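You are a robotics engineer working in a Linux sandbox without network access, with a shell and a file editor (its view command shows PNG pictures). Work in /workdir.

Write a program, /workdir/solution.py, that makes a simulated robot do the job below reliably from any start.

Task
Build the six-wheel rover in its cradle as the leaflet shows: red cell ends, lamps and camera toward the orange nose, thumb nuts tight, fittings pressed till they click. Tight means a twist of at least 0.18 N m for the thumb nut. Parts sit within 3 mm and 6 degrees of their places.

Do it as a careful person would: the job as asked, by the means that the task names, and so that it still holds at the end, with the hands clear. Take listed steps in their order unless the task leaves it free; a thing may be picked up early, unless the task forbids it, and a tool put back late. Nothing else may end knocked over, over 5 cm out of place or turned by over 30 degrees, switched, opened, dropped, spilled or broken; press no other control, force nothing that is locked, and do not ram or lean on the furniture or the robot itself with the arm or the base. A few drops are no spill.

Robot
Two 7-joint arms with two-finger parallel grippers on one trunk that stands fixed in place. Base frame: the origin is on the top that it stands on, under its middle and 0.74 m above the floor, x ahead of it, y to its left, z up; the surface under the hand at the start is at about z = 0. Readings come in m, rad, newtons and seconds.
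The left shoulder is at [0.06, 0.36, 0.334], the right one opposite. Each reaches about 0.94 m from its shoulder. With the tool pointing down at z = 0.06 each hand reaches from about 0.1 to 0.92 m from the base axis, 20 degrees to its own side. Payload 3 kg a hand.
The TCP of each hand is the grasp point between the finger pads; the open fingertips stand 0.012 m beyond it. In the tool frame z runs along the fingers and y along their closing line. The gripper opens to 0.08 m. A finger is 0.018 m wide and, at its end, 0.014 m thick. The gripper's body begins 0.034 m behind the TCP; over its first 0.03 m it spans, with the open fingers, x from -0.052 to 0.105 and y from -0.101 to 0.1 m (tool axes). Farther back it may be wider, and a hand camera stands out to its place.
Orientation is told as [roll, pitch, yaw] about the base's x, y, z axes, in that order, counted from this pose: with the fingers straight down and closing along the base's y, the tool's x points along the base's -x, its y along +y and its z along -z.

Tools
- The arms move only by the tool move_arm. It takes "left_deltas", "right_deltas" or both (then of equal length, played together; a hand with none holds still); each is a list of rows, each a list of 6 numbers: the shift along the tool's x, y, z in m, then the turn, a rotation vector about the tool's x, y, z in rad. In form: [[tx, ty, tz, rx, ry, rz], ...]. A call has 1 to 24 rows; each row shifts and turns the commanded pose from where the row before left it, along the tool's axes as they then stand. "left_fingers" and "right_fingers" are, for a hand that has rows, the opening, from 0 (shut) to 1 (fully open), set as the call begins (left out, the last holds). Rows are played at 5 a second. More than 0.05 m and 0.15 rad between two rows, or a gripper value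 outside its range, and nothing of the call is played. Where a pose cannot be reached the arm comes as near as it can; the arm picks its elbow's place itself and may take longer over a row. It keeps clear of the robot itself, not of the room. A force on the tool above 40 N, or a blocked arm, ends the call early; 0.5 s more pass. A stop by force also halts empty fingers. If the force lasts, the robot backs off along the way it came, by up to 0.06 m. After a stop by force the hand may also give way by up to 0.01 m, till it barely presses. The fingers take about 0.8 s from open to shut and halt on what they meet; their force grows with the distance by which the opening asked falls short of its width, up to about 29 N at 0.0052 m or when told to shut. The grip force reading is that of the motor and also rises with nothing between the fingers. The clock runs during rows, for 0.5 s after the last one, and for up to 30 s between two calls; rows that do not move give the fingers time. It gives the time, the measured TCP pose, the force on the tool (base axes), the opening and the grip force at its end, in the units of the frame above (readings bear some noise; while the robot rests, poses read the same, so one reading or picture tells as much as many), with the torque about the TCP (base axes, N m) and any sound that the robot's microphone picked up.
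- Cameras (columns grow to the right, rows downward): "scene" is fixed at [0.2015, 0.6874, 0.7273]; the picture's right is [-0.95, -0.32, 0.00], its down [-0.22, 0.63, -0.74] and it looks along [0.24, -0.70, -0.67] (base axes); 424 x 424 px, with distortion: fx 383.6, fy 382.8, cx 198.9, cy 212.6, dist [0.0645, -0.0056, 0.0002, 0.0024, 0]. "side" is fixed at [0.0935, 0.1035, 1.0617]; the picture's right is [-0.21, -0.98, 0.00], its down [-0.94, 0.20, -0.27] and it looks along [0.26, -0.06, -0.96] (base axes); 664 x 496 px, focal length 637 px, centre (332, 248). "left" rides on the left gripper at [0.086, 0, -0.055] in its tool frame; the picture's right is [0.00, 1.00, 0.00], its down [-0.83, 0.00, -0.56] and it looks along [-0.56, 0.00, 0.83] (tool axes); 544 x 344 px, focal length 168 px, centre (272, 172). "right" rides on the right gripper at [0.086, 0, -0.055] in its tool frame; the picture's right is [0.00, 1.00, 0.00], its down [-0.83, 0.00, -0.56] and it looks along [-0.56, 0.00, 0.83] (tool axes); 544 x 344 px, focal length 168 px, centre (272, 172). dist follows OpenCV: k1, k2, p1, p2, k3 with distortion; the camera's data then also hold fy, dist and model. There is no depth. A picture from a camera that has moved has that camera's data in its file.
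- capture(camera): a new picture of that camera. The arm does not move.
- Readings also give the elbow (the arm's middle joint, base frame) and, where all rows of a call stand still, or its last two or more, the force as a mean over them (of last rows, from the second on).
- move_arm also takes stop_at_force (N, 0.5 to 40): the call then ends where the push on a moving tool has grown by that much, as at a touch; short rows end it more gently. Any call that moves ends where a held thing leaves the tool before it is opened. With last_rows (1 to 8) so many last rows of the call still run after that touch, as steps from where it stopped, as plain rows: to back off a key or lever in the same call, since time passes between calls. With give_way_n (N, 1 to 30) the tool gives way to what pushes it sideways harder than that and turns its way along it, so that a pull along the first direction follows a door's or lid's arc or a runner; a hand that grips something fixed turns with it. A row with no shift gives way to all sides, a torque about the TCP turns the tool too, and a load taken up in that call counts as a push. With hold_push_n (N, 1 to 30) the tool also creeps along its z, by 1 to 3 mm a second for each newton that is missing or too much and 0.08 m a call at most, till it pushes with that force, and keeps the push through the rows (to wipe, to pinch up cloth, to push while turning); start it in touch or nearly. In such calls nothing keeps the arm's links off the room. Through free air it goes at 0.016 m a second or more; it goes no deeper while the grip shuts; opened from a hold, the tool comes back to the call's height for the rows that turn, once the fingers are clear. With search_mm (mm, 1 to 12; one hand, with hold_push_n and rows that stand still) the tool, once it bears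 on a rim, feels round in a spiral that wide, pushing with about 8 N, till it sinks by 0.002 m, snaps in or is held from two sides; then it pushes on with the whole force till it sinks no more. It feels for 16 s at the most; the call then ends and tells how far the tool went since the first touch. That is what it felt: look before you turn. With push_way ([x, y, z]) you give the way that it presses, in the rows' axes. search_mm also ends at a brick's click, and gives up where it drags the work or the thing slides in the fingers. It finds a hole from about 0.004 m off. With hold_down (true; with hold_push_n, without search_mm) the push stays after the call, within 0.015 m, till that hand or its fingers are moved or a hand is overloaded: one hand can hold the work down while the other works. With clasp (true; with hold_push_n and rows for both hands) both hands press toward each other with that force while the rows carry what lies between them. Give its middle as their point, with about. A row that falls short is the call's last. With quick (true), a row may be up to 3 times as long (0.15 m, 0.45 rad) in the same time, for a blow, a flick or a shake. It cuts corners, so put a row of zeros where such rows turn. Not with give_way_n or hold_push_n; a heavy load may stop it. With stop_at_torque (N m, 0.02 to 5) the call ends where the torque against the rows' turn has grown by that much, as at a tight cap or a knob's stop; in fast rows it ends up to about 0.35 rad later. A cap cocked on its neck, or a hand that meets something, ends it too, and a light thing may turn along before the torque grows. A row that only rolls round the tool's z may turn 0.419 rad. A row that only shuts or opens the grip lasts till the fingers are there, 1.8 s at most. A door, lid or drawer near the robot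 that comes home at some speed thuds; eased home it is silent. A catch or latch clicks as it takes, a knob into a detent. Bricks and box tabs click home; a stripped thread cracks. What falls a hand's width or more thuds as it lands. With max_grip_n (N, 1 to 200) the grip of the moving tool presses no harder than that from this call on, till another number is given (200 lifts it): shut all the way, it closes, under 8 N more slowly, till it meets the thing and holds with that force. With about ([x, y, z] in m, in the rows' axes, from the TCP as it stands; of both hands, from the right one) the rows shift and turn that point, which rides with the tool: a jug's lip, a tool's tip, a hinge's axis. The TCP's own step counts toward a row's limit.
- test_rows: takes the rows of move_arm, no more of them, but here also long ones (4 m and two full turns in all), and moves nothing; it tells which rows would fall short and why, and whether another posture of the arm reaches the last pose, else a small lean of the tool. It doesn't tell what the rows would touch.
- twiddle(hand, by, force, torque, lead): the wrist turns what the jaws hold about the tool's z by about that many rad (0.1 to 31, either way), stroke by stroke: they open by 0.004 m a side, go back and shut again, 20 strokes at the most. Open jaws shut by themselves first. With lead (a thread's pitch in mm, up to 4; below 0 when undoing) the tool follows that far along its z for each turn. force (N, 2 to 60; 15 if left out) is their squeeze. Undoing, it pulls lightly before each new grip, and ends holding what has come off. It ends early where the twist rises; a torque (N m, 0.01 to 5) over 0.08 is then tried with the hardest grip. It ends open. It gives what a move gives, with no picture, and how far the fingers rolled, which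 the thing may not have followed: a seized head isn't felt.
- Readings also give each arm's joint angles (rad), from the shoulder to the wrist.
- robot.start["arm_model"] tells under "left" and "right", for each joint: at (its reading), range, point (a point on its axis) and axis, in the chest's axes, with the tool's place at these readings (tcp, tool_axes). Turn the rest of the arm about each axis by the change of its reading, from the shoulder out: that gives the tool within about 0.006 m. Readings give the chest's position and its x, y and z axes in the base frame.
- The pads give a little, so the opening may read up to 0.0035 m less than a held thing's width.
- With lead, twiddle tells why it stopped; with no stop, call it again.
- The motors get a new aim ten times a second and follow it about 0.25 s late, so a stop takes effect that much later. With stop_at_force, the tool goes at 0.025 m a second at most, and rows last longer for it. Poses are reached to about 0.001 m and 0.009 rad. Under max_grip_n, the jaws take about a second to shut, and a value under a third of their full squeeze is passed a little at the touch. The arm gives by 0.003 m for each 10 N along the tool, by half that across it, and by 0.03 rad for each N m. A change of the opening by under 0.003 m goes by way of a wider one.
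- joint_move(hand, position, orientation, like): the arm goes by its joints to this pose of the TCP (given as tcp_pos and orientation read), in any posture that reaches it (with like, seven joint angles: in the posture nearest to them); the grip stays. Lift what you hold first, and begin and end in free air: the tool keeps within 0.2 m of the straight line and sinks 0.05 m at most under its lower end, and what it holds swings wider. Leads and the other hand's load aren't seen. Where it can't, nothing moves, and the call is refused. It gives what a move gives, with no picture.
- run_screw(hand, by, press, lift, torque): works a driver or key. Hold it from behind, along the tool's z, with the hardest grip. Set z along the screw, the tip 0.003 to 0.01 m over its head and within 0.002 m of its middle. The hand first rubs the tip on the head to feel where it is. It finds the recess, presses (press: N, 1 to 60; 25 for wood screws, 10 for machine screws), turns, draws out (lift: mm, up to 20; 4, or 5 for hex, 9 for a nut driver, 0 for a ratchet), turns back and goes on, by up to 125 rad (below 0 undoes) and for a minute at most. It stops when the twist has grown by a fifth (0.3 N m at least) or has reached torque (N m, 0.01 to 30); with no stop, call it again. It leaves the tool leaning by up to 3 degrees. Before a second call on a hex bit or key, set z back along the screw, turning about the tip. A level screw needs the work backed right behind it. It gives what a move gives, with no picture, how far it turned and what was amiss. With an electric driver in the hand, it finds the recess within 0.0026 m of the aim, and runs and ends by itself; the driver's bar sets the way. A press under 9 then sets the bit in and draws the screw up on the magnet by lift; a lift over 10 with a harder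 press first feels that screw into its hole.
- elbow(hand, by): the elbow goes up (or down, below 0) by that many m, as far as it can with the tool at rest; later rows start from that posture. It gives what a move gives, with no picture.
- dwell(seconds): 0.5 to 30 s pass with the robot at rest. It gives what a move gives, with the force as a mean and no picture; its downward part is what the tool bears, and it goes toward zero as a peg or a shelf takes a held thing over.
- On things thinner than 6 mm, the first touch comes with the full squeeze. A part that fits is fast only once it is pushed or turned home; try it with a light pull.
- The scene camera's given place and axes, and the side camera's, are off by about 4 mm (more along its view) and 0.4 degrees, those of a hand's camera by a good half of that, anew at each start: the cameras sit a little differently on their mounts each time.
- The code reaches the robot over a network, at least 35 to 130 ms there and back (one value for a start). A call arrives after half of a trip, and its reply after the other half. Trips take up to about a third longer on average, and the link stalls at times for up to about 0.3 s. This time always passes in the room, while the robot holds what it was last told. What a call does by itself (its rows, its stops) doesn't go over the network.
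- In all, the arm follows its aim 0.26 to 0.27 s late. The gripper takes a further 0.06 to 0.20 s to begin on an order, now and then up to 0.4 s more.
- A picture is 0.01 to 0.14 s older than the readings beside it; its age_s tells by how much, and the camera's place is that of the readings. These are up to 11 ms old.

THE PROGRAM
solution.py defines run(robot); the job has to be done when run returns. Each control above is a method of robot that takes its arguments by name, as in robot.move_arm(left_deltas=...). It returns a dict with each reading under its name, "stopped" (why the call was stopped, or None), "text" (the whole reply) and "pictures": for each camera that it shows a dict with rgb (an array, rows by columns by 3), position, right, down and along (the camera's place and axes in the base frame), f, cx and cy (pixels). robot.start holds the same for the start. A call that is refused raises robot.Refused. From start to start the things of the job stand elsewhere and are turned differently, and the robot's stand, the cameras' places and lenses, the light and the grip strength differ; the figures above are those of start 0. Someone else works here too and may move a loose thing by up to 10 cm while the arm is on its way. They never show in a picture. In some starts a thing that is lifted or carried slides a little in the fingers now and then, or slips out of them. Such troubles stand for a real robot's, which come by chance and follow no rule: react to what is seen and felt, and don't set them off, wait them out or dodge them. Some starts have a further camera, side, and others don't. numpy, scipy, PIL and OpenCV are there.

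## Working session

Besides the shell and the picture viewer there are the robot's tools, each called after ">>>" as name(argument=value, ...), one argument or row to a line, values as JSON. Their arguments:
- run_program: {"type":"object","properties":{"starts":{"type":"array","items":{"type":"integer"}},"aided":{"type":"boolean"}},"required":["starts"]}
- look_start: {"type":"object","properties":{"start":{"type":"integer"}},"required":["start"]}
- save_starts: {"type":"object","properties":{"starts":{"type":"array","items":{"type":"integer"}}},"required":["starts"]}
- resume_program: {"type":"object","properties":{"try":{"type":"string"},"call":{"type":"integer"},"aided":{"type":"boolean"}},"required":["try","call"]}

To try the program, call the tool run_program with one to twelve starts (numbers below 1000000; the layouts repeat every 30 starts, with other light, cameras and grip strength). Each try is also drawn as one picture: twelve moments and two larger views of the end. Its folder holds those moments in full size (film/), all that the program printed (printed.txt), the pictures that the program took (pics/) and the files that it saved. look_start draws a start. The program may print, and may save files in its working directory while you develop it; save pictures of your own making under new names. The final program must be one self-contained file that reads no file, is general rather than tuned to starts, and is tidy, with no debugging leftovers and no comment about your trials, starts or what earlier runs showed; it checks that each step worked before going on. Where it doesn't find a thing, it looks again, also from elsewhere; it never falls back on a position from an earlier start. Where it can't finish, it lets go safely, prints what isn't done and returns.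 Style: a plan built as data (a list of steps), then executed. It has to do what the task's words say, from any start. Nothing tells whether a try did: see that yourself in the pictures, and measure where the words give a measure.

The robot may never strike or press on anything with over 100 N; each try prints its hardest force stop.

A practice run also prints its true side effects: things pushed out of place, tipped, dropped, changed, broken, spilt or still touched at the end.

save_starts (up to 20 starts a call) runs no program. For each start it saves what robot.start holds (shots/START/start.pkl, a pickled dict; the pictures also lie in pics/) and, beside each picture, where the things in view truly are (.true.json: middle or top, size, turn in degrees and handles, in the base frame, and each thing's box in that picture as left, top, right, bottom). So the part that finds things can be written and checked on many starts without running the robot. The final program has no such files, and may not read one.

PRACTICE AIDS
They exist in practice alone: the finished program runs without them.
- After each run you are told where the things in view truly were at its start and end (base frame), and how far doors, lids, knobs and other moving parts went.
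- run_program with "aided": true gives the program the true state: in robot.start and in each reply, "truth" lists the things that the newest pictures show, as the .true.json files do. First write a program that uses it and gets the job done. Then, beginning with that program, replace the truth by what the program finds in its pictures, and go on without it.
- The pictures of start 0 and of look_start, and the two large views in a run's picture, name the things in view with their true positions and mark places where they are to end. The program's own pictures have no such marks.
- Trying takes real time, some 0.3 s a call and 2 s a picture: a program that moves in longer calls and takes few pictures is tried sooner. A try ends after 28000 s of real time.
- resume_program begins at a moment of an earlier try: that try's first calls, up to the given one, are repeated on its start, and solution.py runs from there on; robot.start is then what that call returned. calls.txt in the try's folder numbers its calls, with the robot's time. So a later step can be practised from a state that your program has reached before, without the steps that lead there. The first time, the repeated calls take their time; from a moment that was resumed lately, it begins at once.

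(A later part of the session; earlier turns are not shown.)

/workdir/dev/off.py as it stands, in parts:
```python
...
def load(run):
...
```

View /workdir/runs/036_start1/film.png

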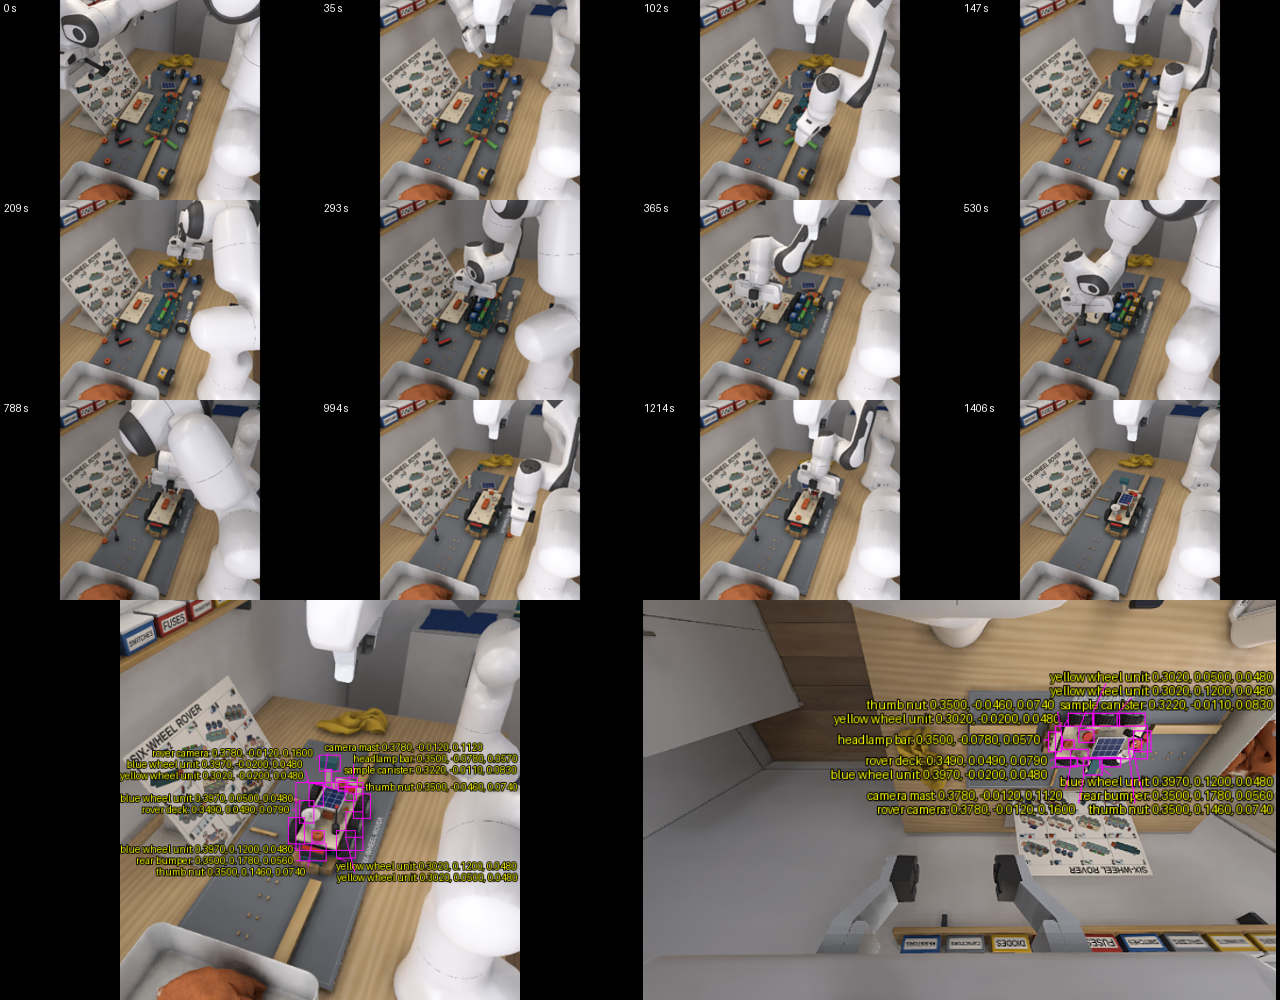

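```bash
cd /workdir/runs/036_start1; ls | head; ls pics | wc -l; awk '$2>830 && $2<1130' calls.txt | awk '{printf "%s:%s:%s ", $1,$2,substr($4,1,5)}'; ls pics | tail -100 | head -50 | tr '\n' ' '
```

```text
calls.txt
film
film.png
pics
printed.txt
solution.py
378
439:850.9:twidd 440:872.4:twidd 441:874.9:move_ 442:875.0:captu 443:877.9:joint 444:878.8:joint 445:879.2:captu 446:882.5:joint 447:885.2:joint 448:885.3:captu 449:887.1:joint 450:888.4:joint 451:889.4:move_ 452:889.5:captu 453:891.1:move_ 454:893.7:joint 455:893.8:captu 456:896.1:joint 457:898.3:joint 458:900.4:joint 459:901.7:joint 460:901.8:captu 461:903.5:move_ 462:905.8:joint 463:909.6:joint 464:914.2:joint 465:915.9:joint 466:917.0:move_ 467:917.0:captu 468:919.6:move_ 469:921.3:move_ 470:922.9:move_ 471:925.9:move_ 472:927.4:joint 473:931.8:move_ 474:933.4:move_ 475:933.5:captu 476:935.5:move_ 477:936.5:move_ 478:938.9:move_ 479:941.2:move_ 480:942.6:move_ 481:943.7:move_ 482:945.2:move_ 483:946.4:move_ 484:947.8:move_ 485:949.8:move_ 486:951.1:move_ 487:952.9:move_ 488:954.8:move_ 489:956.2:move_ 490:958.3:move_ 491:960.5:move_ 492:962.5:move_ 493:963.7:move_ 494:965.8:move_ 495:967.1:move_ 496:969.1:move_ 497:972.6:move_ 498:975.1:joint 499:977.4:joint 500:979.5:joint 501:981.5:joint 502:981.6:captu 503:983.8:joint 504:985.6:joint 505:985.7:captu 506:987.7:joint 507:987.8:captu 508:990.2:joint 509:990.4:captu 510:993.2:joint 511:994.0:move_ 512:994.1:captu 513:995.1:move_ 514:997.9:joint 515:998.0:captu 516:1001.1:joint 517:1003.9:joint 518:1004.7:move_ 519:1004.8:captu 520:1006.1:move_ 521:1009.7:joint 522:1009.8:captu 523:1011.5:move_ 524:1013.6:joint 525:1014.6:move_ 526:1014.7:captu 527:1017.2:move_ 528:1019.0:move_ 529:1020.6:move_ 530:1021.9:move_ 531:1023.9:joint 532:1024.0:captu 533:1025.8:move_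 534:1025.8:captu 535:1028.3:move_ 536:1090.3:twidd 563_right.json 563_right.png 566_right.json 566_right.png 570_right.json 570_right.png 573_right.json 573_right.png 577_right.json 577_right.png 583_right.json 583_right.png 585_right.json 585_right.png 593_right.json 593_right.png 595_right.json 595_right.png 597_right.json 597_right.png 600_right.json 600_right.png 607_right.json 607_right.png 609_right.json 609_right.png 615_right.json 615_right.png 617_right.json 617_right.png 619_right.json 619_right.png 623_right.json 623_right.png 629_right.json 629_right.png 631_right.json 631_right.png 635_right.json 635_right.png 639_right.json 639_right.png 644_right.json 644_right.png 650_left.json 650_left.png 658_left.json 658_left.png 660_left.json 660_left.png 
```

```bash
cd /workdir/runs/036_start1; python - <<'E'
import cv2,json,numpy as np,glob
ims=[]
for n in (445,448,452,455,460,467,475,502,505,507,509,512):
    f=glob.glob(f'pics/{n}_*.png')
    if not f: print('no',n); continue
    im=cv2.imread(f[0]); j=json.load(open(f[0].replace('.png','.json')))
    print(n,f[0],np.round(j['position'],3),np.round(j['along'],2))
    im=cv2.resize(im,None,fx=.75,fy=.75); cv2.putText(im,str(n),(5,20),0,.6,(0,255,255),2); ims.append(im)
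while len(ims)%3: ims.append(0*ims[0])
cv2.imwrite('/workdir/v/a.png',np.vstack([np.hstack(ims[i:i+3]) for i in range(0,len(ims),3)]))
E
```

```text
no 445
no 448
no 452
455 pics/455_left.png [0.444 0.289 0.102] [ 0.14  0.54 -0.83]
460 pics/460_left.png [0.463 0.312 0.148] [ 0.    0.56 -0.83]
no 467
no 475
502 pics/502_left.png [0.456 0.349 0.123] [ 0.7  -0.41 -0.59]
no 505
no 507
no 509
no 512
```

View /workdir/v/a.png

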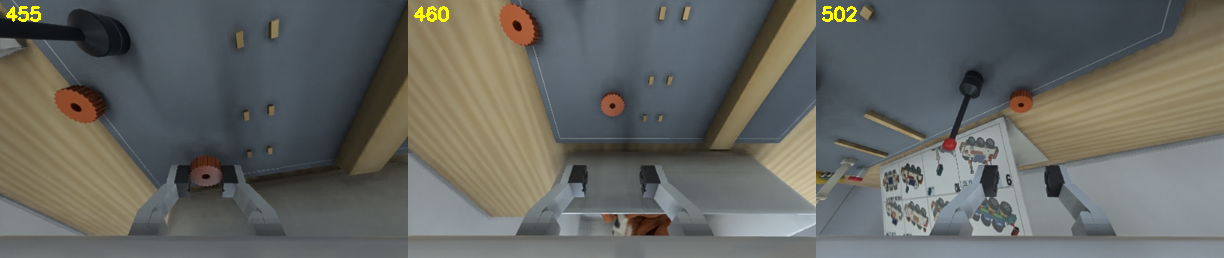

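```bash
cd /workdir/runs/036_start1; python - <<'E'
import cv2,json,numpy as np,glob
fs=sorted(glob.glob('pics/*.png')); caps=[l.split() for l in open('calls.txt') if 'capture' in l]
print(len(fs),len(caps),fs[:6])
fs=[f for f in fs if not f.startswith('pics/000')]
print(len(fs))
ims=[]
for f,c in zip(fs,caps):
  if 875<float(c[1])<1030:
    im=cv2.imread(f); j=json.load(open(f.replace('.png','.json')))
    print(c[:2],f,np.round(j['position'],3),np.round(j['along'],2))
    im=cv2.resize(im,None,fx=.55,fy=.55); cv2.putText(im,c[0],(5,20),0,.6,(0,255,255),2); ims.append(im)
while len(ims)%4: ims.append(0*ims[0])
cv2.imwrite('/workdir/v/a.png',np.vstack([np.hstack(ims[i:i+4]) for i in range(0,len(ims),4)]))
E
```

```text
189 185 ['pics/000_left.png', 'pics/000_right.png', 'pics/000_scene.png', 'pics/000_side.png', 'pics/006_left.png', 'pics/007_left.png']
185
['445', '879.2'] pics/492_left.png [0.483 0.302 0.146] [ 0.56 -0.   -0.83]
['448', '885.3'] pics/495_left.png [0.633 0.302 0.12 ] [-0.81  0.   -0.58]
['452', '889.5'] pics/499_left.png [0.6   0.411 0.081] [-0.48 -0.83 -0.27]
['455', '893.8'] pics/502_left.png [0.456 0.349 0.123] [ 0.7  -0.41 -0.59]
['460', '901.8'] pics/508_left.png [0.454 0.154 0.105] [ 0.48  0.83 -0.27]
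['467', '917.0'] pics/515_left.png [0.638 0.309 0.111] [-0.7  -0.08 -0.71]
['475', '933.5'] pics/524_left.png [0.201 0.138 0.14 ] [ 0.26  0.   -0.97]
['502', '981.6'] pics/552_right.png [0.138 0.133 0.142] [ 0.56  0.01 -0.83]
['505', '985.7'] pics/555_right.png [0.193 0.037 0.113] [ 0.    0.81 -0.59]
['507', '987.8'] pics/557_right.png [0.193 0.133 0.268] [-0.2   0.   -0.98]
['509', '990.4'] pics/559_right.png [0.363 0.134 0.201] [-0.81 -0.   -0.58]
['512', '994.1'] pics/563_right.png [0.264 0.134 0.134] [-0.56 -0.   -0.83]
['515', '998.0'] pics/566_right.png [0.208 0.231 0.112] [ 0.   -0.81 -0.59]
['519', '1004.8'] pics/570_right.png [0.209 0.04  0.108] [-0.    0.81 -0.58]
['522', '1009.8'] pics/573_right.png [0.126 0.087 0.112] [ 0.7   0.41 -0.59]
['526', '1014.7'] pics/577_right.png [0.124 0.14  0.114] [ 0.55 -0.04 -0.84]
['532', '1024.0'] pics/583_right.png [0.266 0.169 0.177] [ 0.55 -0.14 -0.82]
['534', '1025.8'] pics/585_right.png [0.266 0.167 0.15 ] [ 0.55 -0.15 -0.82]
```

View /workdir/v/a.png

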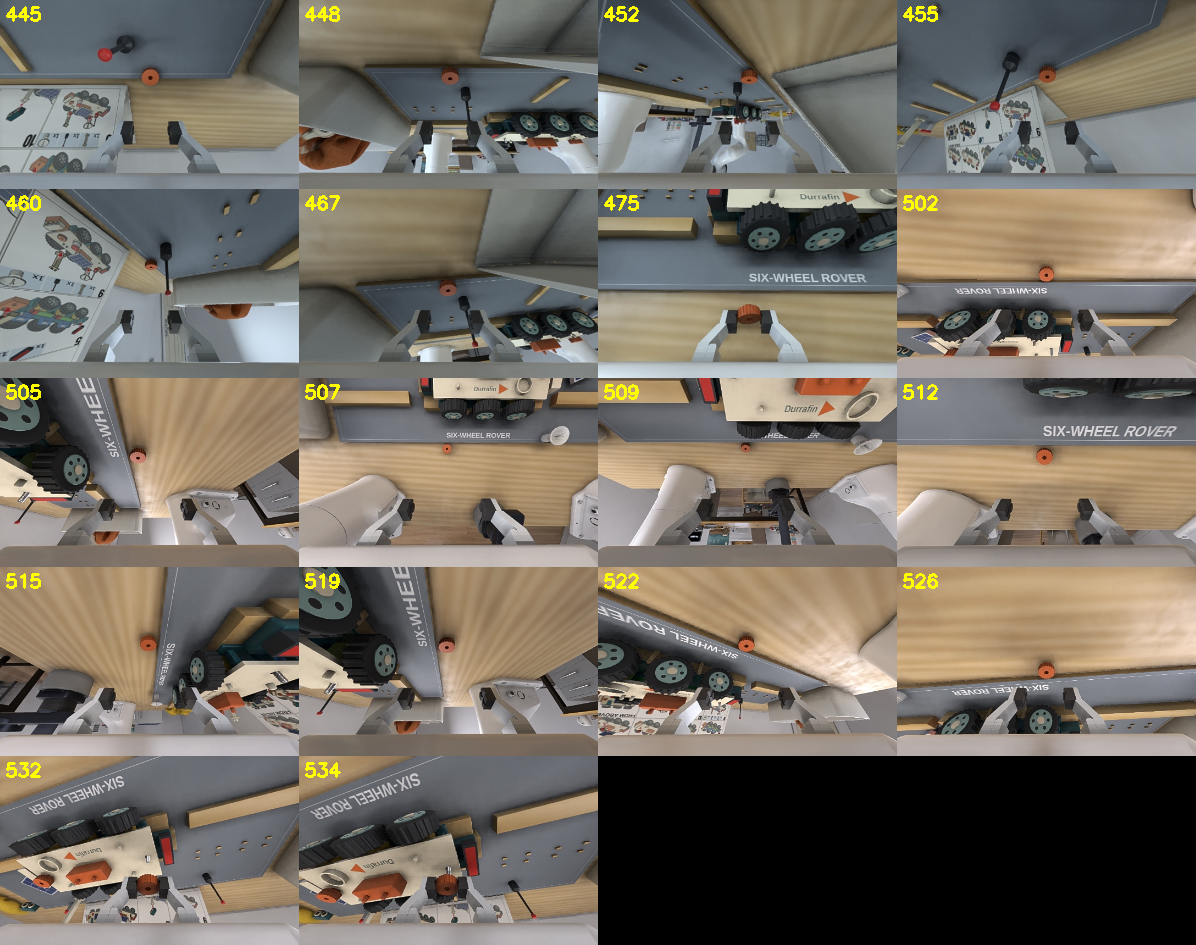

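>>> run_program(
  starts=[1,0,4,16,18,19,21,23],
)

```text
start 1: the program ran to its end; ended at 1341 s after 626 calls; force stops 0; side effects: none; picture: runs/037_start1/film.png
truly, at the start (base frame, m): rover deck middle [0.495, 0.05, 0.036], turned -90.0 degrees; sample canister middle [0.536, -0.186, 0.027], turned -176.0 degrees; green cell middle [0.27, 0.219, 0.019], turned -23.0 degrees; green cell middle [0.357, 0.234, 0.019], turned -121.0 degrees; yellow wheel unit middle [0.247, 0.123, 0.039], turned -177.0 degrees; yellow wheel unit middle [0.516, 0.212, 0.039], turned -98.0 degrees; yellow wheel unit middle [0.244, 0.377, 0.039], turned -101.0 degrees; blue wheel unit middle [0.264, -0.26, 0.039], turned 114.0 degrees; blue wheel unit middle [0.42, -0.271, 0.039], turned 84.0 degrees; blue wheel unit middle [0.337, -0.297, 0.039], turned -90.0 degrees; headlamp bar middle [0.248, -0.041, 0.019], turned 0.0 degrees; rear bumper middle [0.454, 0.278, 0.018], turned -41.0 degrees; thumb nut middle [0.537, 0.301, 0.017], turned 114.0 degrees; thumb nut middle [0.475, 0.385, 0.017], turned -108.0 degrees; camera mast middle [0.5, -0.13, 0.055], turned -90.0 degrees; rover camera middle [0.513, -0.363, 0.011], turned 156.0 degrees
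truly, at the end (base frame, m): rover deck middle [0.349, 0.051, 0.079], turned -90.0 degrees; sample canister middle [0.323, -0.009, 0.083], turned -180.0 degrees; green cell middle [0.35, 0.01, 0.049], turned -89.0 degrees; green cell middle [0.35, 0.09, 0.049], turned -89.0 degrees; yellow wheel unit middle [0.303, -0.02, 0.048], turned -90.0 degrees; yellow wheel unit middle [0.302, 0.12, 0.048], turned -90.0 degrees; yellow wheel unit middle [0.302, 0.05, 0.048], turned -89.0 degrees; blue wheel unit middle [0.397, 0.05, 0.048], turned -89.0 degrees; blue wheel unit middle [0.397, 0.12, 0.048], turned -90.0 degrees; blue wheel unit middle [0.398, -0.02, 0.048], turned -89.0 degrees; headlamp bar middle [0.351, -0.078, 0.057], turned -89.0 degrees; rear bumper middle [0.349, 0.178, 0.056], turned -90.0 degrees; thumb nut middle [0.351, -0.046, 0.074], turned 10.0 degrees; thumb nut middle [0.349, 0.146, 0.074], turned -172.0 degrees; camera mast middle [0.378, -0.011, 0.112], turned -90.0 degrees; rover camera middle [0.378, -0.011, 0.16], turned -89.0 degrees
done 19 troubles 1 t=1341 cpu 114 mem 313

start 0: the program ran to its end; ended at 1986 s after 1443 calls; force stops 0; side effects: none; picture: runs/037_start0/film.png
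truly, at the start (base frame, m): rover deck middle [0.487, 0.009, 0.036], turned -90.0 degrees; sample canister middle [0.509, -0.293, 0.027], turned 164.0 degrees; green cell middle [0.388, 0.318, 0.019], turned 149.0 degrees; green cell middle [0.17, 0.27, 0.009], turned 127.0 degrees; yellow wheel unit middle [0.566, 0.287, 0.026], turned 148.0 degrees; yellow wheel unit middle [0.313, 0.275, 0.039], turned -90.0 degrees; yellow wheel unit middle [0.226, 0.115, 0.029], turned -84.0 degrees; blue wheel unit middle [0.192, -0.062, 0.026], turned -9.0 degrees; blue wheel unit middle [0.399, -0.195, 0.039], turned -178.0 degrees; blue wheel unit middle [0.218, -0.118, 0.029], turned 89.0 degrees; headlamp bar middle [0.244, -0.345, 0.019], turned 39.0 degrees; rear bumper middle [0.276, 0.18, 0.018], turned -60.0 degrees; thumb nut middle [0.471, 0.34, 0.017], turned -23.0 degrees; thumb nut middle [0.375, 0.229, 0.017], turned -10.0 degrees; camera mast middle [0.5, -0.18, 0.055], turned -90.0 degrees; rover camera middle [0.378, -0.336, 0.021], turned 92.0 degrees
truly, at the end (base frame, m): rover deck middle [0.487, 0.009, 0.036], turned -90.0 degrees; sample canister middle [0.509, -0.293, 0.027], turned 164.0 degrees; green cell middle [0.35, -0.039, 0.049], turned -90.0 degrees; green cell middle [0.35, 0.041, 0.049], turned -90.0 degrees; yellow wheel unit middle [0.709, 0.22, 0.028], turned 148.0 degrees; yellow wheel unit middle [0.302, -0.069, 0.048], turned -90.0 degrees; yellow wheel unit middle [0.302, 0.071, 0.048], turned -91.0 degrees; blue wheel unit middle [0.397, 0.001, 0.048], turned -90.0 degrees; blue wheel unit middle [0.397, -0.069, 0.048], turned -90.0 degrees; blue wheel unit middle [0.397, 0.071, 0.048], turned -90.0 degrees; headlamp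 bar middle [0.244, -0.345, 0.019], turned 39.0 degrees; rear bumper middle [0.276, 0.18, 0.018], turned -61.0 degrees; thumb nut middle [0.471, 0.34, 0.017], turned -23.0 degrees; thumb nut middle [0.375, 0.229, 0.017], turned -10.0 degrees; camera mast middle [0.5, -0.18, 0.055], turned -90.0 degrees; rover camera middle [0.378, -0.336, 0.021], turned 92.0 degrees
done 7 troubles 21 t=1986 cpu 275 mem 316 Giving up: step 4, yellow wheel at x = 0 mm does not succeed.

start 4: the program ran to its end; ended at 1481 s after 692 calls; force stops 0; side effects: none; picture: runs/037_start4/film.png
truly, at the start (base frame, m): rover deck middle [0.495, 0.05, 0.036], turned -90.0 degrees; sample canister middle [0.267, -0.042, 0.027], turned 157.0 degrees; green cell middle [0.235, 0.391, 0.019], turned -125.0 degrees; green cell middle [0.451, 0.394, 0.019], turned -50.0 degrees; yellow wheel unit middle [0.358, 0.326, 0.039], turned 64.0 degrees; yellow wheel unit middle [0.25, 0.032, 0.039], turned 85.0 degrees; yellow wheel unit middle [0.241, 0.31, 0.039], turned 94.0 degrees; blue wheel unit middle [0.407, -0.206, 0.039], turned 179.0 degrees; blue wheel unit middle [0.251, -0.233, 0.039], turned 88.0 degrees; blue wheel unit middle [0.566, -0.31, 0.026], turned -93.0 degrees; headlamp bar middle [0.563, -0.202, 0.009], turned 174.0 degrees; rear bumper middle [0.562, 0.326, 0.014], turned 132.0 degrees; thumb nut middle [0.453, 0.275, 0.017], turned 69.0 degrees; thumb nut middle [0.553, 0.398, 0.012], turned -29.0 degrees; camera mast middle [0.5, -0.13, 0.055], turned -90.0 degrees; rover camera middle [0.267, -0.337, 0.019], turned 120.0 degrees
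truly, at the end (base frame, m): rover deck middle [0.349, 0.05, 0.079], turned -90.0 degrees; sample canister middle [0.322, -0.009, 0.083], turned -140.0 degrees; green cell middle [0.35, 0.01, 0.049], turned -90.0 degrees; green cell middle [0.35, 0.09, 0.049], turned -90.0 degrees; yellow wheel unit middle [0.302, -0.02, 0.048], turned -90.0 degrees; yellow wheel unit middle [0.302, 0.05, 0.048], turned -90.0 degrees; yellow wheel unit middle [0.302, 0.12, 0.048], turned -90.0 degrees; blue wheel unit middle [0.397, -0.02, 0.048], turned -90.0 degrees; blue wheel unit middle [0.397, 0.05, 0.048], turned -90.0 degrees; blue wheel unit middle [0.397, 0.12, 0.048], turned -90.0 degrees; headlamp bar middle [0.35, -0.078, 0.057], turned -90.0 degrees; rear bumper middle [0.35, 0.178, 0.056], turned -89.0 degrees; thumb nut middle [0.35, -0.046, 0.074], turned 48.0 degrees; thumb nut middle [0.35, 0.146, 0.074], turned -18.0 degrees; camera mast middle [0.377, -0.012, 0.112], turned -90.0 degrees; rover camera middle [0.377, -0.012, 0.16], turned -90.0 degrees
done 19 troubles 2 t=1481 cpu 114 mem 318

start 16: the program ran to its end; ended at 1309 s after 628 calls; force stops 0; side effects: none; picture: runs/037_start16/film.png
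truly, at the start (base frame, m): rover deck middle [0.495, -0.05, 0.036], turned -90.0 degrees; sample canister middle [0.462, -0.315, 0.027], turned -146.0 degrees; green cell middle [0.484, 0.281, 0.019], turned -163.0 degrees; green cell middle [0.577, 0.247, 0.009], turned -131.0 degrees; yellow wheel unit middle [0.261, 0.163, 0.039], turned 46.0 degrees; yellow wheel unit middle [0.187, 0.023, 0.023], turned 153.0 degrees; yellow wheel unit middle [0.389, 0.249, 0.039], turned -79.0 degrees; blue wheel unit middle [0.249, -0.202, 0.039], turned -89.0 degrees; blue wheel unit middle [0.252, -0.087, 0.039], turned 13.0 degrees; blue wheel unit middle [0.43, -0.461, 0.023], turned -53.0 degrees; headlamp bar middle [0.227, -0.281, 0.019], turned 25.0 degrees; rear bumper middle [0.536, 0.118, 0.018], turned -3.0 degrees; thumb nut middle [0.487, 0.237, 0.017], turned -173.0 degrees; thumb nut middle [0.234, 0.293, 0.017], turned -116.0 degrees; camera mast middle [0.5, -0.23, 0.055], turned -90.0 degrees; rover camera middle [0.294, -0.469, 0.011], turned -163.0 degrees
truly, at the end (base frame, m): rover deck middle [0.35, -0.05, 0.079], turned -90.0 degrees; sample canister middle [0.323, -0.109, 0.083], turned -150.0 degrees; green cell middle [0.35, -0.01, 0.049], turned -90.0 degrees; green cell middle [0.35, -0.09, 0.049], turned -90.0 degrees; yellow wheel unit middle [0.303, 0.02, 0.048], turned -90.0 degrees; yellow wheel unit middle [0.303, -0.05, 0.048], turned -90.0 degrees; yellow wheel unit middle [0.303, -0.12, 0.048], turned -90.0 degrees; blue wheel unit middle [0.398, -0.12, 0.048], turned -90.0 degrees; blue wheel unit middle [0.398, 0.02, 0.048], turned -90.0 degrees; blue wheel unit middle [0.398, -0.05, 0.048], turned -90.0 degrees; headlamp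 bar middle [0.35, -0.178, 0.057], turned -91.0 degrees; rear bumper middle [0.35, 0.078, 0.056], turned -90.0 degrees; thumb nut middle [0.35, -0.146, 0.074], turned 141.0 degrees; thumb nut middle [0.35, 0.046, 0.074], turned -22.0 degrees; camera mast middle [0.378, -0.112, 0.112], turned -90.0 degrees; rover camera middle [0.378, -0.112, 0.16], turned -90.0 degrees
done 19 troubles 2 t=1309 cpu 89 mem 314

start 18: the program ran to its end; ended at 1486 s after 741 calls; force stops 0; side effects: none; picture: runs/037_start18/film.png
truly, at the start (base frame, m): rover deck middle [0.495, 0.05, 0.036], turned -90.0 degrees; sample canister middle [0.576, -0.239, 0.017], turned 67.0 degrees; green cell middle [0.595, 0.312, 0.009], turned -156.0 degrees; green cell middle [0.415, 0.27, 0.019], turned -90.0 degrees; yellow wheel unit middle [0.22, 0.177, 0.029], turned -115.0 degrees; yellow wheel unit middle [0.501, 0.206, 0.039], turned 173.0 degrees; yellow wheel unit middle [0.363, 0.329, 0.039], turned 80.0 degrees; blue wheel unit middle [0.223, -0.058, 0.027], turned 64.0 degrees; blue wheel unit middle [0.26, -0.204, 0.039], turned 164.0 degrees; blue wheel unit middle [0.432, -0.265, 0.039], turned 2.0 degrees; headlamp bar middle [0.28, -0.369, 0.009], turned -81.0 degrees; rear bumper middle [0.299, 0.242, 0.018], turned 172.0 degrees; thumb nut middle [0.462, 0.399, 0.017], turned 56.0 degrees; thumb nut middle [0.273, 0.377, 0.017], turned 7.0 degrees; camera mast middle [0.5, -0.13, 0.055], turned -90.0 degrees; rover camera middle [0.424, -0.351, 0.011], turned -72.0 degrees
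truly, at the end (base frame, m): rover deck middle [0.351, 0.05, 0.079], turned -89.0 degrees; sample canister middle [0.324, -0.011, 0.083], turned 62.0 degrees; green cell middle [0.35, 0.09, 0.049], turned -90.0 degrees; green cell middle [0.351, 0.01, 0.049], turned -90.0 degrees; yellow wheel unit middle [0.303, -0.02, 0.048], turned -90.0 degrees; yellow wheel unit middle [0.303, 0.05, 0.048], turned -90.0 degrees; yellow wheel unit middle [0.303, 0.12, 0.048], turned -89.0 degrees; blue wheel unit middle [0.398, 0.051, 0.048], turned -89.0 degrees; blue wheel unit middle [0.398, 0.12, 0.048], turned -90.0 degrees; blue wheel unit middle [0.398, -0.02, 0.048], turned -90.0 degrees; headlamp bar middle [0.351, -0.078, 0.057], turned -90.0 degrees; rear bumper middle [0.35, 0.178, 0.056], turned -91.0 degrees; thumb nut middle [0.35, 0.146, 0.074], turned -75.0 degrees; thumb nut middle [0.351, -0.046, 0.074], turned -76.0 degrees; camera mast middle [0.379, -0.012, 0.112], turned -89.0 degrees; rover camera middle [0.379, -0.012, 0.16], turned -90.0 degrees
done 19 troubles 9 t=1486 cpu 100 mem 318

start 19: the program ran to its end; ended at 2649 s after 1512 calls; force stops 1, the hardest at 40 N; side effects: none; picture: runs/037_start19/film.png
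truly, at the start (base frame, m): rover deck middle [0.495, 0.0, 0.036], turned -90.0 degrees; sample canister middle [0.386, -0.2, 0.027], turned -87.0 degrees; green cell middle [0.443, 0.329, 0.019], turned -122.0 degrees; green cell middle [0.518, 0.338, 0.019], turned 80.0 degrees; yellow wheel unit middle [0.191, 0.129, 0.023], turned 29.0 degrees; yellow wheel unit middle [0.313, 0.275, 0.039], turned -90.0 degrees; yellow wheel unit middle [0.111, 0.143, 0.029], turned -133.0 degrees; blue wheel unit middle [0.262, -0.179, 0.039], turned -1.0 degrees; blue wheel unit middle [0.224, 0.0, 0.039], turned -50.0 degrees; blue wheel unit middle [0.245, -0.379, 0.039], turned -34.0 degrees; headlamp bar middle [0.263, -0.278, 0.019], turned -153.0 degrees; rear bumper middle [0.261, 0.361, 0.018], turned -90.0 degrees; thumb nut middle [0.387, 0.361, 0.017], turned 159.0 degrees; thumb nut middle [0.578, 0.307, 0.007], turned -107.0 degrees; camera mast middle [0.5, -0.18, 0.055], turned -90.0 degrees; rover camera middle [0.37, -0.352, 0.021], turned 5.0 degrees
truly, at the end (base frame, m): rover deck middle [0.351, 0.0, 0.082], turned -91.0 degrees; sample canister middle [0.322, -0.059, 0.088], turned -109.0 degrees; green cell middle [0.35, 0.039, 0.051], turned -92.0 degrees; green cell middle [0.35, -0.041, 0.053], turned -91.0 degrees; yellow wheel unit middle [0.303, 0.07, 0.05], turned -90.0 degrees; yellow wheel unit middle [0.302, -0.07, 0.053], turned -91.0 degrees; yellow wheel unit middle [0.302, -0.001, 0.051], turned -89.0 degrees; blue wheel unit middle [0.398, 0.069, 0.05], turned -90.0 degrees; blue wheel unit middle [0.397, -0.072, 0.053], turned -92.0 degrees; blue wheel unit middle [0.397, -0.002, 0.051], turned -92.0 degrees; headlamp bar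 middle [0.348, -0.129, 0.063], turned -93.0 degrees; rear bumper middle [0.351, 0.127, 0.056], turned 89.0 degrees; thumb nut middle [0.351, 0.096, 0.075], turned 98.0 degrees; thumb nut middle [0.349, -0.096, 0.079], turned -105.0 degrees; camera mast middle [0.396, -0.263, 0.019], turned -142.0 degrees; rover camera middle [0.368, -0.059, 0.088], turned -94.0 degrees
done 18 troubles 33 t=2648 cpu 274 mem 322 Giving up: step 10, camera at x = 0 mm does not succeed.

start 21: the program ran to its end; ended at 943 s after 561 calls; force stops 0; side effects: none; picture: runs/037_start21/film.png
truly, at the start (base frame, m): rover deck middle [0.495, 0.05, 0.036], turned -90.0 degrees; sample canister middle [0.296, -0.36, 0.017], turned -26.0 degrees; green cell middle [0.612, 0.288, 0.009], turned 46.0 degrees; green cell middle [0.458, 0.423, 0.019], turned 9.0 degrees; yellow wheel unit middle [0.313, 0.253, 0.039], turned -90.0 degrees; yellow wheel unit middle [0.444, 0.297, 0.039], turned 82.0 degrees; yellow wheel unit middle [0.245, 0.176, 0.039], turned 8.0 degrees; blue wheel unit middle [0.25, 0.028, 0.039], turned 47.0 degrees; blue wheel unit middle [0.243, -0.142, 0.039], turned -166.0 degrees; blue wheel unit middle [0.414, -0.234, 0.039], turned 50.0 degrees; headlamp bar middle [0.403, -0.159, 0.019], turned -86.0 degrees; rear bumper middle [0.281, -0.06, 0.018], turned 179.0 degrees; thumb nut middle [0.215, 0.29, 0.009], turned -169.0 degrees; thumb nut middle [0.491, 0.215, 0.017], turned -66.0 degrees; camera mast middle [0.5, -0.13, 0.055], turned -90.0 degrees; rover camera middle [0.275, -0.243, 0.021], turned -119.0 degrees
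truly, at the end (base frame, m): rover deck middle [0.495, 0.05, 0.036], turned -90.0 degrees; sample canister middle [0.296, -0.36, 0.017], turned -26.0 degrees; green cell middle [0.662, 0.282, 0.009], turned 36.0 degrees; green cell middle [0.35, 0.009, 0.049], turned -90.0 degrees; yellow wheel unit middle [0.313, 0.253, 0.039], turned -90.0 degrees; yellow wheel unit middle [0.444, 0.297, 0.039], turned 82.0 degrees; yellow wheel unit middle [0.245, 0.176, 0.039], turned 8.0 degrees; blue wheel unit middle [0.249, 0.028, 0.039], turned 47.0 degrees; blue wheel unit middle [0.243, -0.142, 0.039], turned -166.0 degrees; blue wheel unit middle [0.414, -0.234, 0.039], turned 50.0 degrees; headlamp bar middle [0.403, -0.159, 0.019], turned -86.0 degrees; rear bumper middle [0.281, -0.06, 0.018], turned 179.0 degrees; thumb nut middle [0.215, 0.29, 0.009], turned -169.0 degrees; thumb nut middle [0.491, 0.215, 0.017], turned -66.0 degrees; camera mast middle [0.59, 0.38, 0.045], turned 0.0 degrees; rover camera middle [0.275, -0.243, 0.021], turned -119.0 degrees
done 1 troubles 15 t=943 cpu 137 mem 331 Giving up: step 2, cell at x = -40 mm does not succeed.

start 23: the program ran to its end; ended at 1205 s after 578 calls; force stops 0; side effects: none; picture: runs/037_start23/film.png
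truly, at the start (base frame, m): rover deck middle [0.495, 0.0, 0.036], turned -90.0 degrees; sample canister middle [0.568, -0.241, 0.017], turned 23.0 degrees; green cell middle [0.449, 0.326, 0.019], turned -117.0 degrees; green cell middle [0.415, 0.059, 0.019], turned 101.0 degrees; yellow wheel unit middle [0.237, 0.135, 0.039], turned -82.0 degrees; yellow wheel unit middle [0.292, 0.22, 0.039], turned -63.0 degrees; yellow wheel unit middle [0.268, 0.325, 0.039], turned 148.0 degrees; blue wheel unit middle [0.337, -0.203, 0.039], turned -90.0 degrees; blue wheel unit middle [0.25, -0.087, 0.039], turned -170.0 degrees; blue wheel unit middle [0.258, -0.337, 0.039], turned -122.0 degrees; headlamp bar middle [0.258, -0.188, 0.019], turned 13.0 degrees; rear bumper middle [0.495, 0.165, 0.018], turned -90.0 degrees; thumb nut middle [0.381, 0.168, 0.017], turned -135.0 degrees; thumb nut middle [0.575, 0.278, 0.007], turned -10.0 degrees; camera mast middle [0.5, -0.18, 0.055], turned -90.0 degrees; rover camera middle [0.417, -0.248, 0.021], turned -24.0 degrees
truly, at the end (base frame, m): rover deck middle [0.35, 0.001, 0.079], turned -90.0 degrees; sample canister middle [0.322, -0.06, 0.083], turned 24.0 degrees; green cell middle [0.35, -0.04, 0.049], turned -90.0 degrees; green cell middle [0.35, 0.04, 0.049], turned -89.0 degrees; yellow wheel unit middle [0.303, -0.07, 0.048], turned -90.0 degrees; yellow wheel unit middle [0.302, 0.07, 0.048], turned -89.0 degrees; yellow wheel unit middle [0.302, 0.0, 0.048], turned -89.0 degrees; blue wheel unit middle [0.398, -0.07, 0.048], turned -90.0 degrees; blue wheel unit middle [0.397, 0.07, 0.048], turned -90.0 degrees; blue wheel unit middle [0.397, 0.0, 0.048], turned -90.0 degrees; headlamp bar middle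 [0.35, -0.128, 0.057], turned -89.0 degrees; rear bumper middle [0.349, 0.128, 0.056], turned -90.0 degrees; thumb nut middle [0.35, -0.096, 0.074], turned -121.0 degrees; thumb nut middle [0.349, 0.096, 0.074], turned -23.0 degrees; camera mast middle [0.377, -0.061, 0.112], turned -90.0 degrees; rover camera middle [0.377, -0.061, 0.16], turned -90.0 degrees
done 19 troubles 1 t=1205 cpu 82 mem 317
```

```bash
cd /workdir; cat dev/sm.py | head -30; python dev/sm.py 037 | cut -c1-200 | head -120
```

```text
"""sm.py RUN: one line of troubles per try"""
import sys,glob,re
for d in sorted(glob.glob(f'/workdir/runs/{sys.argv[1]}_*')):
    n=0; out=[]
    for l in open(d+'/log.txt'):
        m=re.match(r'#(\d+)',l); n=int(m.group(1)) if m else n
        if l.startswith('!!') and not l.startswith(('!! Done','!! Not done')): out.append(f'  #{n} '+re.sub(r'In step \d+, | at x = | mm|; the commanded.*|stopped \(\w+ hand\): |Going on without that: ',' ',l[3:].strip())[:130])
        elif m and re.search(r'heard: (?!snap( \||$))',l): out.append(f'  #{n} '+l[l.index('heard'):].strip()[:40])
        elif l.startswith(('END','Traceback','> shove')): out.append(f'  #{n} '+l.strip()[:110])
    print(d.split('/')[-1]); print('\n'.join(out if len(out)<16 else out[:11]+['  ...']+out[-4:]))
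037_start0
  #250  yellow wheel 0 : the fingers did not get down to the yellow wheel.
  #257  yellow wheel 0 : there is no free way for the left hand.
  #271  yellow wheel 0 : the fingers did not get down to the yellow wheel.
  #279  yellow wheel 0 : there is no free way for the left hand.
  #292  yellow wheel 0 : the fingers did not get down to the yellow wheel.
  #306  yellow wheel 0 : the right hand was stopped ( the held thing left the tool 
  #415  yellow wheel 0 : the yellow wheel is not where it was.
  #479  yellow wheel 0 : no yellow wheel is to be seen.
  #543  yellow wheel 0 : no yellow wheel is to be seen.
  #607  yellow wheel 0 : no yellow wheel is to be seen.
  #695  yellow wheel 0 : the yellow wheel is not where it was.
  ...
  #1343  yellow wheel 0 : the yellow wheel is not where it was.
  #1441  yellow wheel 0 : the yellow wheel is not where it was.
  #1441 Giving up: step 4, yellow wheel 0  does not succeed.
  #1443 END done 7 troubles 21 t=1986 cpu 275 mem 316 Giving up: step 4, yellow wheel at x = 0 mm does not succeed.
037_start1
  #228 > shove yellow wheel right c=1.53 tilt 33 w=0.0 g=[58, 41, 33] at [-292, -110, 27] up [-0.15 -0.    0.99] [18,
  #241 > shove yellow wheel right c=1.32 tilt 17 w=0.0 g=[-45, -37, 1] at [-316, -101, 27] up [-0.15  0.01  0.99] [-3
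  #389  the right hand did not arrive (stopped in row 3 (right hand): the arm was blocked (forearm on something outside) 
  #626 END done 19 troubles 1 t=1341 cpu 114 mem 313
037_start16
  #217  yellow wheel -70 : the yellow wheel is not where it was.
  #571  mast 62 : the fingers shut to 15  on the mast.
  #628 END done 19 troubles 2 t=1309 cpu 89 mem 314
037_start18
  #57  cell 40 : the fingers did not get down to the cell.
  #68  cell 40 : the fingers did not get down to the cell.
  #79  cell 40 : the fingers did not get down to the cell.
  #139  cell -40 : the cell is no longer where it was.
  #145  cell -40 : the cell is not where it was.
  #160  cell -40 : the left hand was stopped: stopped in row 1 (left hand): the held thing left the tool 
  #288  yellow wheel 70 : the right hand did not arrive (stopped in row 2 (right hand): the held thing left the tool 
  #438  deck 0 : the left hand did not arrive (stopped in row 2 (left hand): the held thing left the tool 
  #439  deck 0 : the left hand was stopped: stopped in row 1 (left hand): the held thing left the tool 
  #741 END done 19 troubles 9 t=1486 cpu 100 mem 318
037_start19
  #91  cell -40 : the right hand was stopped ( the held thing left the tool 
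  #178  blue wheel 0 : the left hand was stopped: stopped in row 1 (left hand): the held thing left the tool 
  #204  blue wheel 0 : the right hand did not arrive (stopped in row 2 (right hand): the force on the tool passed its limit at 40 N (the 
  #217  blue wheel 0 : the blue wheel is not where it was.
  #370 > shove bumper right c=2.31 tilt 17 w=0.0 g=[-39, -3, 19] at [-368, -93, 11] up [-0.02 -0.03  1.  ] [-12, 0, 0
  #674 heard: pop | stopped in row 1 (left hand
  #686  mast 62 : the fingers did not get down to the mast.
  #694  mast 62 : the mast is no longer where it was.
  #702  mast 62 : the mast is no longer where it was.
  #709  mast 62 : the mast is no longer where it was.
  #717  mast 62 : the mast is no longer where it was.
  ...
  #1469  camera 0 : the camera is not where it was.
  #1511  camera 0 : the camera is not where it was.
  #1511 Giving up: step 10, camera 0  does not succeed.
  #1512 END done 18 troubles 33 t=2648 cpu 274 mem 322 Giving up: step 10, camera at x = 0 mm does not succeed.
037_start21
  #109 > shove cell left c=1.45 tilt 33 w=0.0 g=[-41, 51, -12] at [-240, 280, 14] up [-0.43  0.21  0.88] [0, 24, 0]
  #122  cell -40 : the cell is not where it was.
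  #134 > shove cell left c=1.39 tilt 33 w=0.0 g=[-40, 55, 7] at [-239, 285, 14] up [-0.45 -0.12  0.88] [0, 24, 0]
  #148  cell -40 : the cell is not where it was.
  #169  cell -40 : the cell is not where it was.
  #174 > shove cell left c=1.69 tilt 33 w=0.0 g=[-42, 48, -15] at [-241, 282, 14] up [-0.43  0.26  0.86] [0, 24, 0]
  #187  cell -40 : the cell is not where it was.
  #192 > shove cell left c=2.88 tilt 33 w=0.0 g=[-46, -47, 4] at [-244, 288, 24] up [-0.19 -0.03 -0.98] [0, 24, 0]
  #205  cell -40 : the cell is not where it was.
  #219  cell -40 : the fingers shut to 0  on the cell.
  #236 > shove cell left c=1.28 tilt 17 w=0.0 g=[-44, 74, 73] at [-244, 306, 15] up [-0.46 -0.21  0.86] [0, 48, 0]
  ...
  #518  cell -40 : the cell is not where it was.
  #560  cell -40 : the cell is not where it was.
  #560 Giving up: step 2, cell -40  does not succeed.
  #561 END done 1 troubles 15 t=943 cpu 137 mem 331 Giving up: step 2, cell at x = -40 mm does not succeed.
037_start23
  #101  cell -40 : the right hand was stopped ( the held thing left the tool 
  #578 END done 19 troubles 1 t=1205 cpu 82 mem 317
037_start4
  #73 > shove cell left c=1.02 tilt 33 w=0.0 g=[-100, -10, 20] at [-310, 133, 10] up [-0.01 -0.07  1.  ] [34, 34, 0]
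  #226  yellow wheel -70 : the right hand did not arrive (stopped in row 1 (right hand): the held thing left the tool 
  #330 > shove lamp bar left c=0.85 tilt 17 w=0.0 g=[28, -49, 24] at [271, 224, 1] up [ 0.01 -0.02  1.  ] [22, 9, 0]
  #454  thumb nut -96 : the left hand was stopped ( the held thing left the tool 
  #692 END done 19 troubles 2 t=1481 cpu 114 mem 318
```

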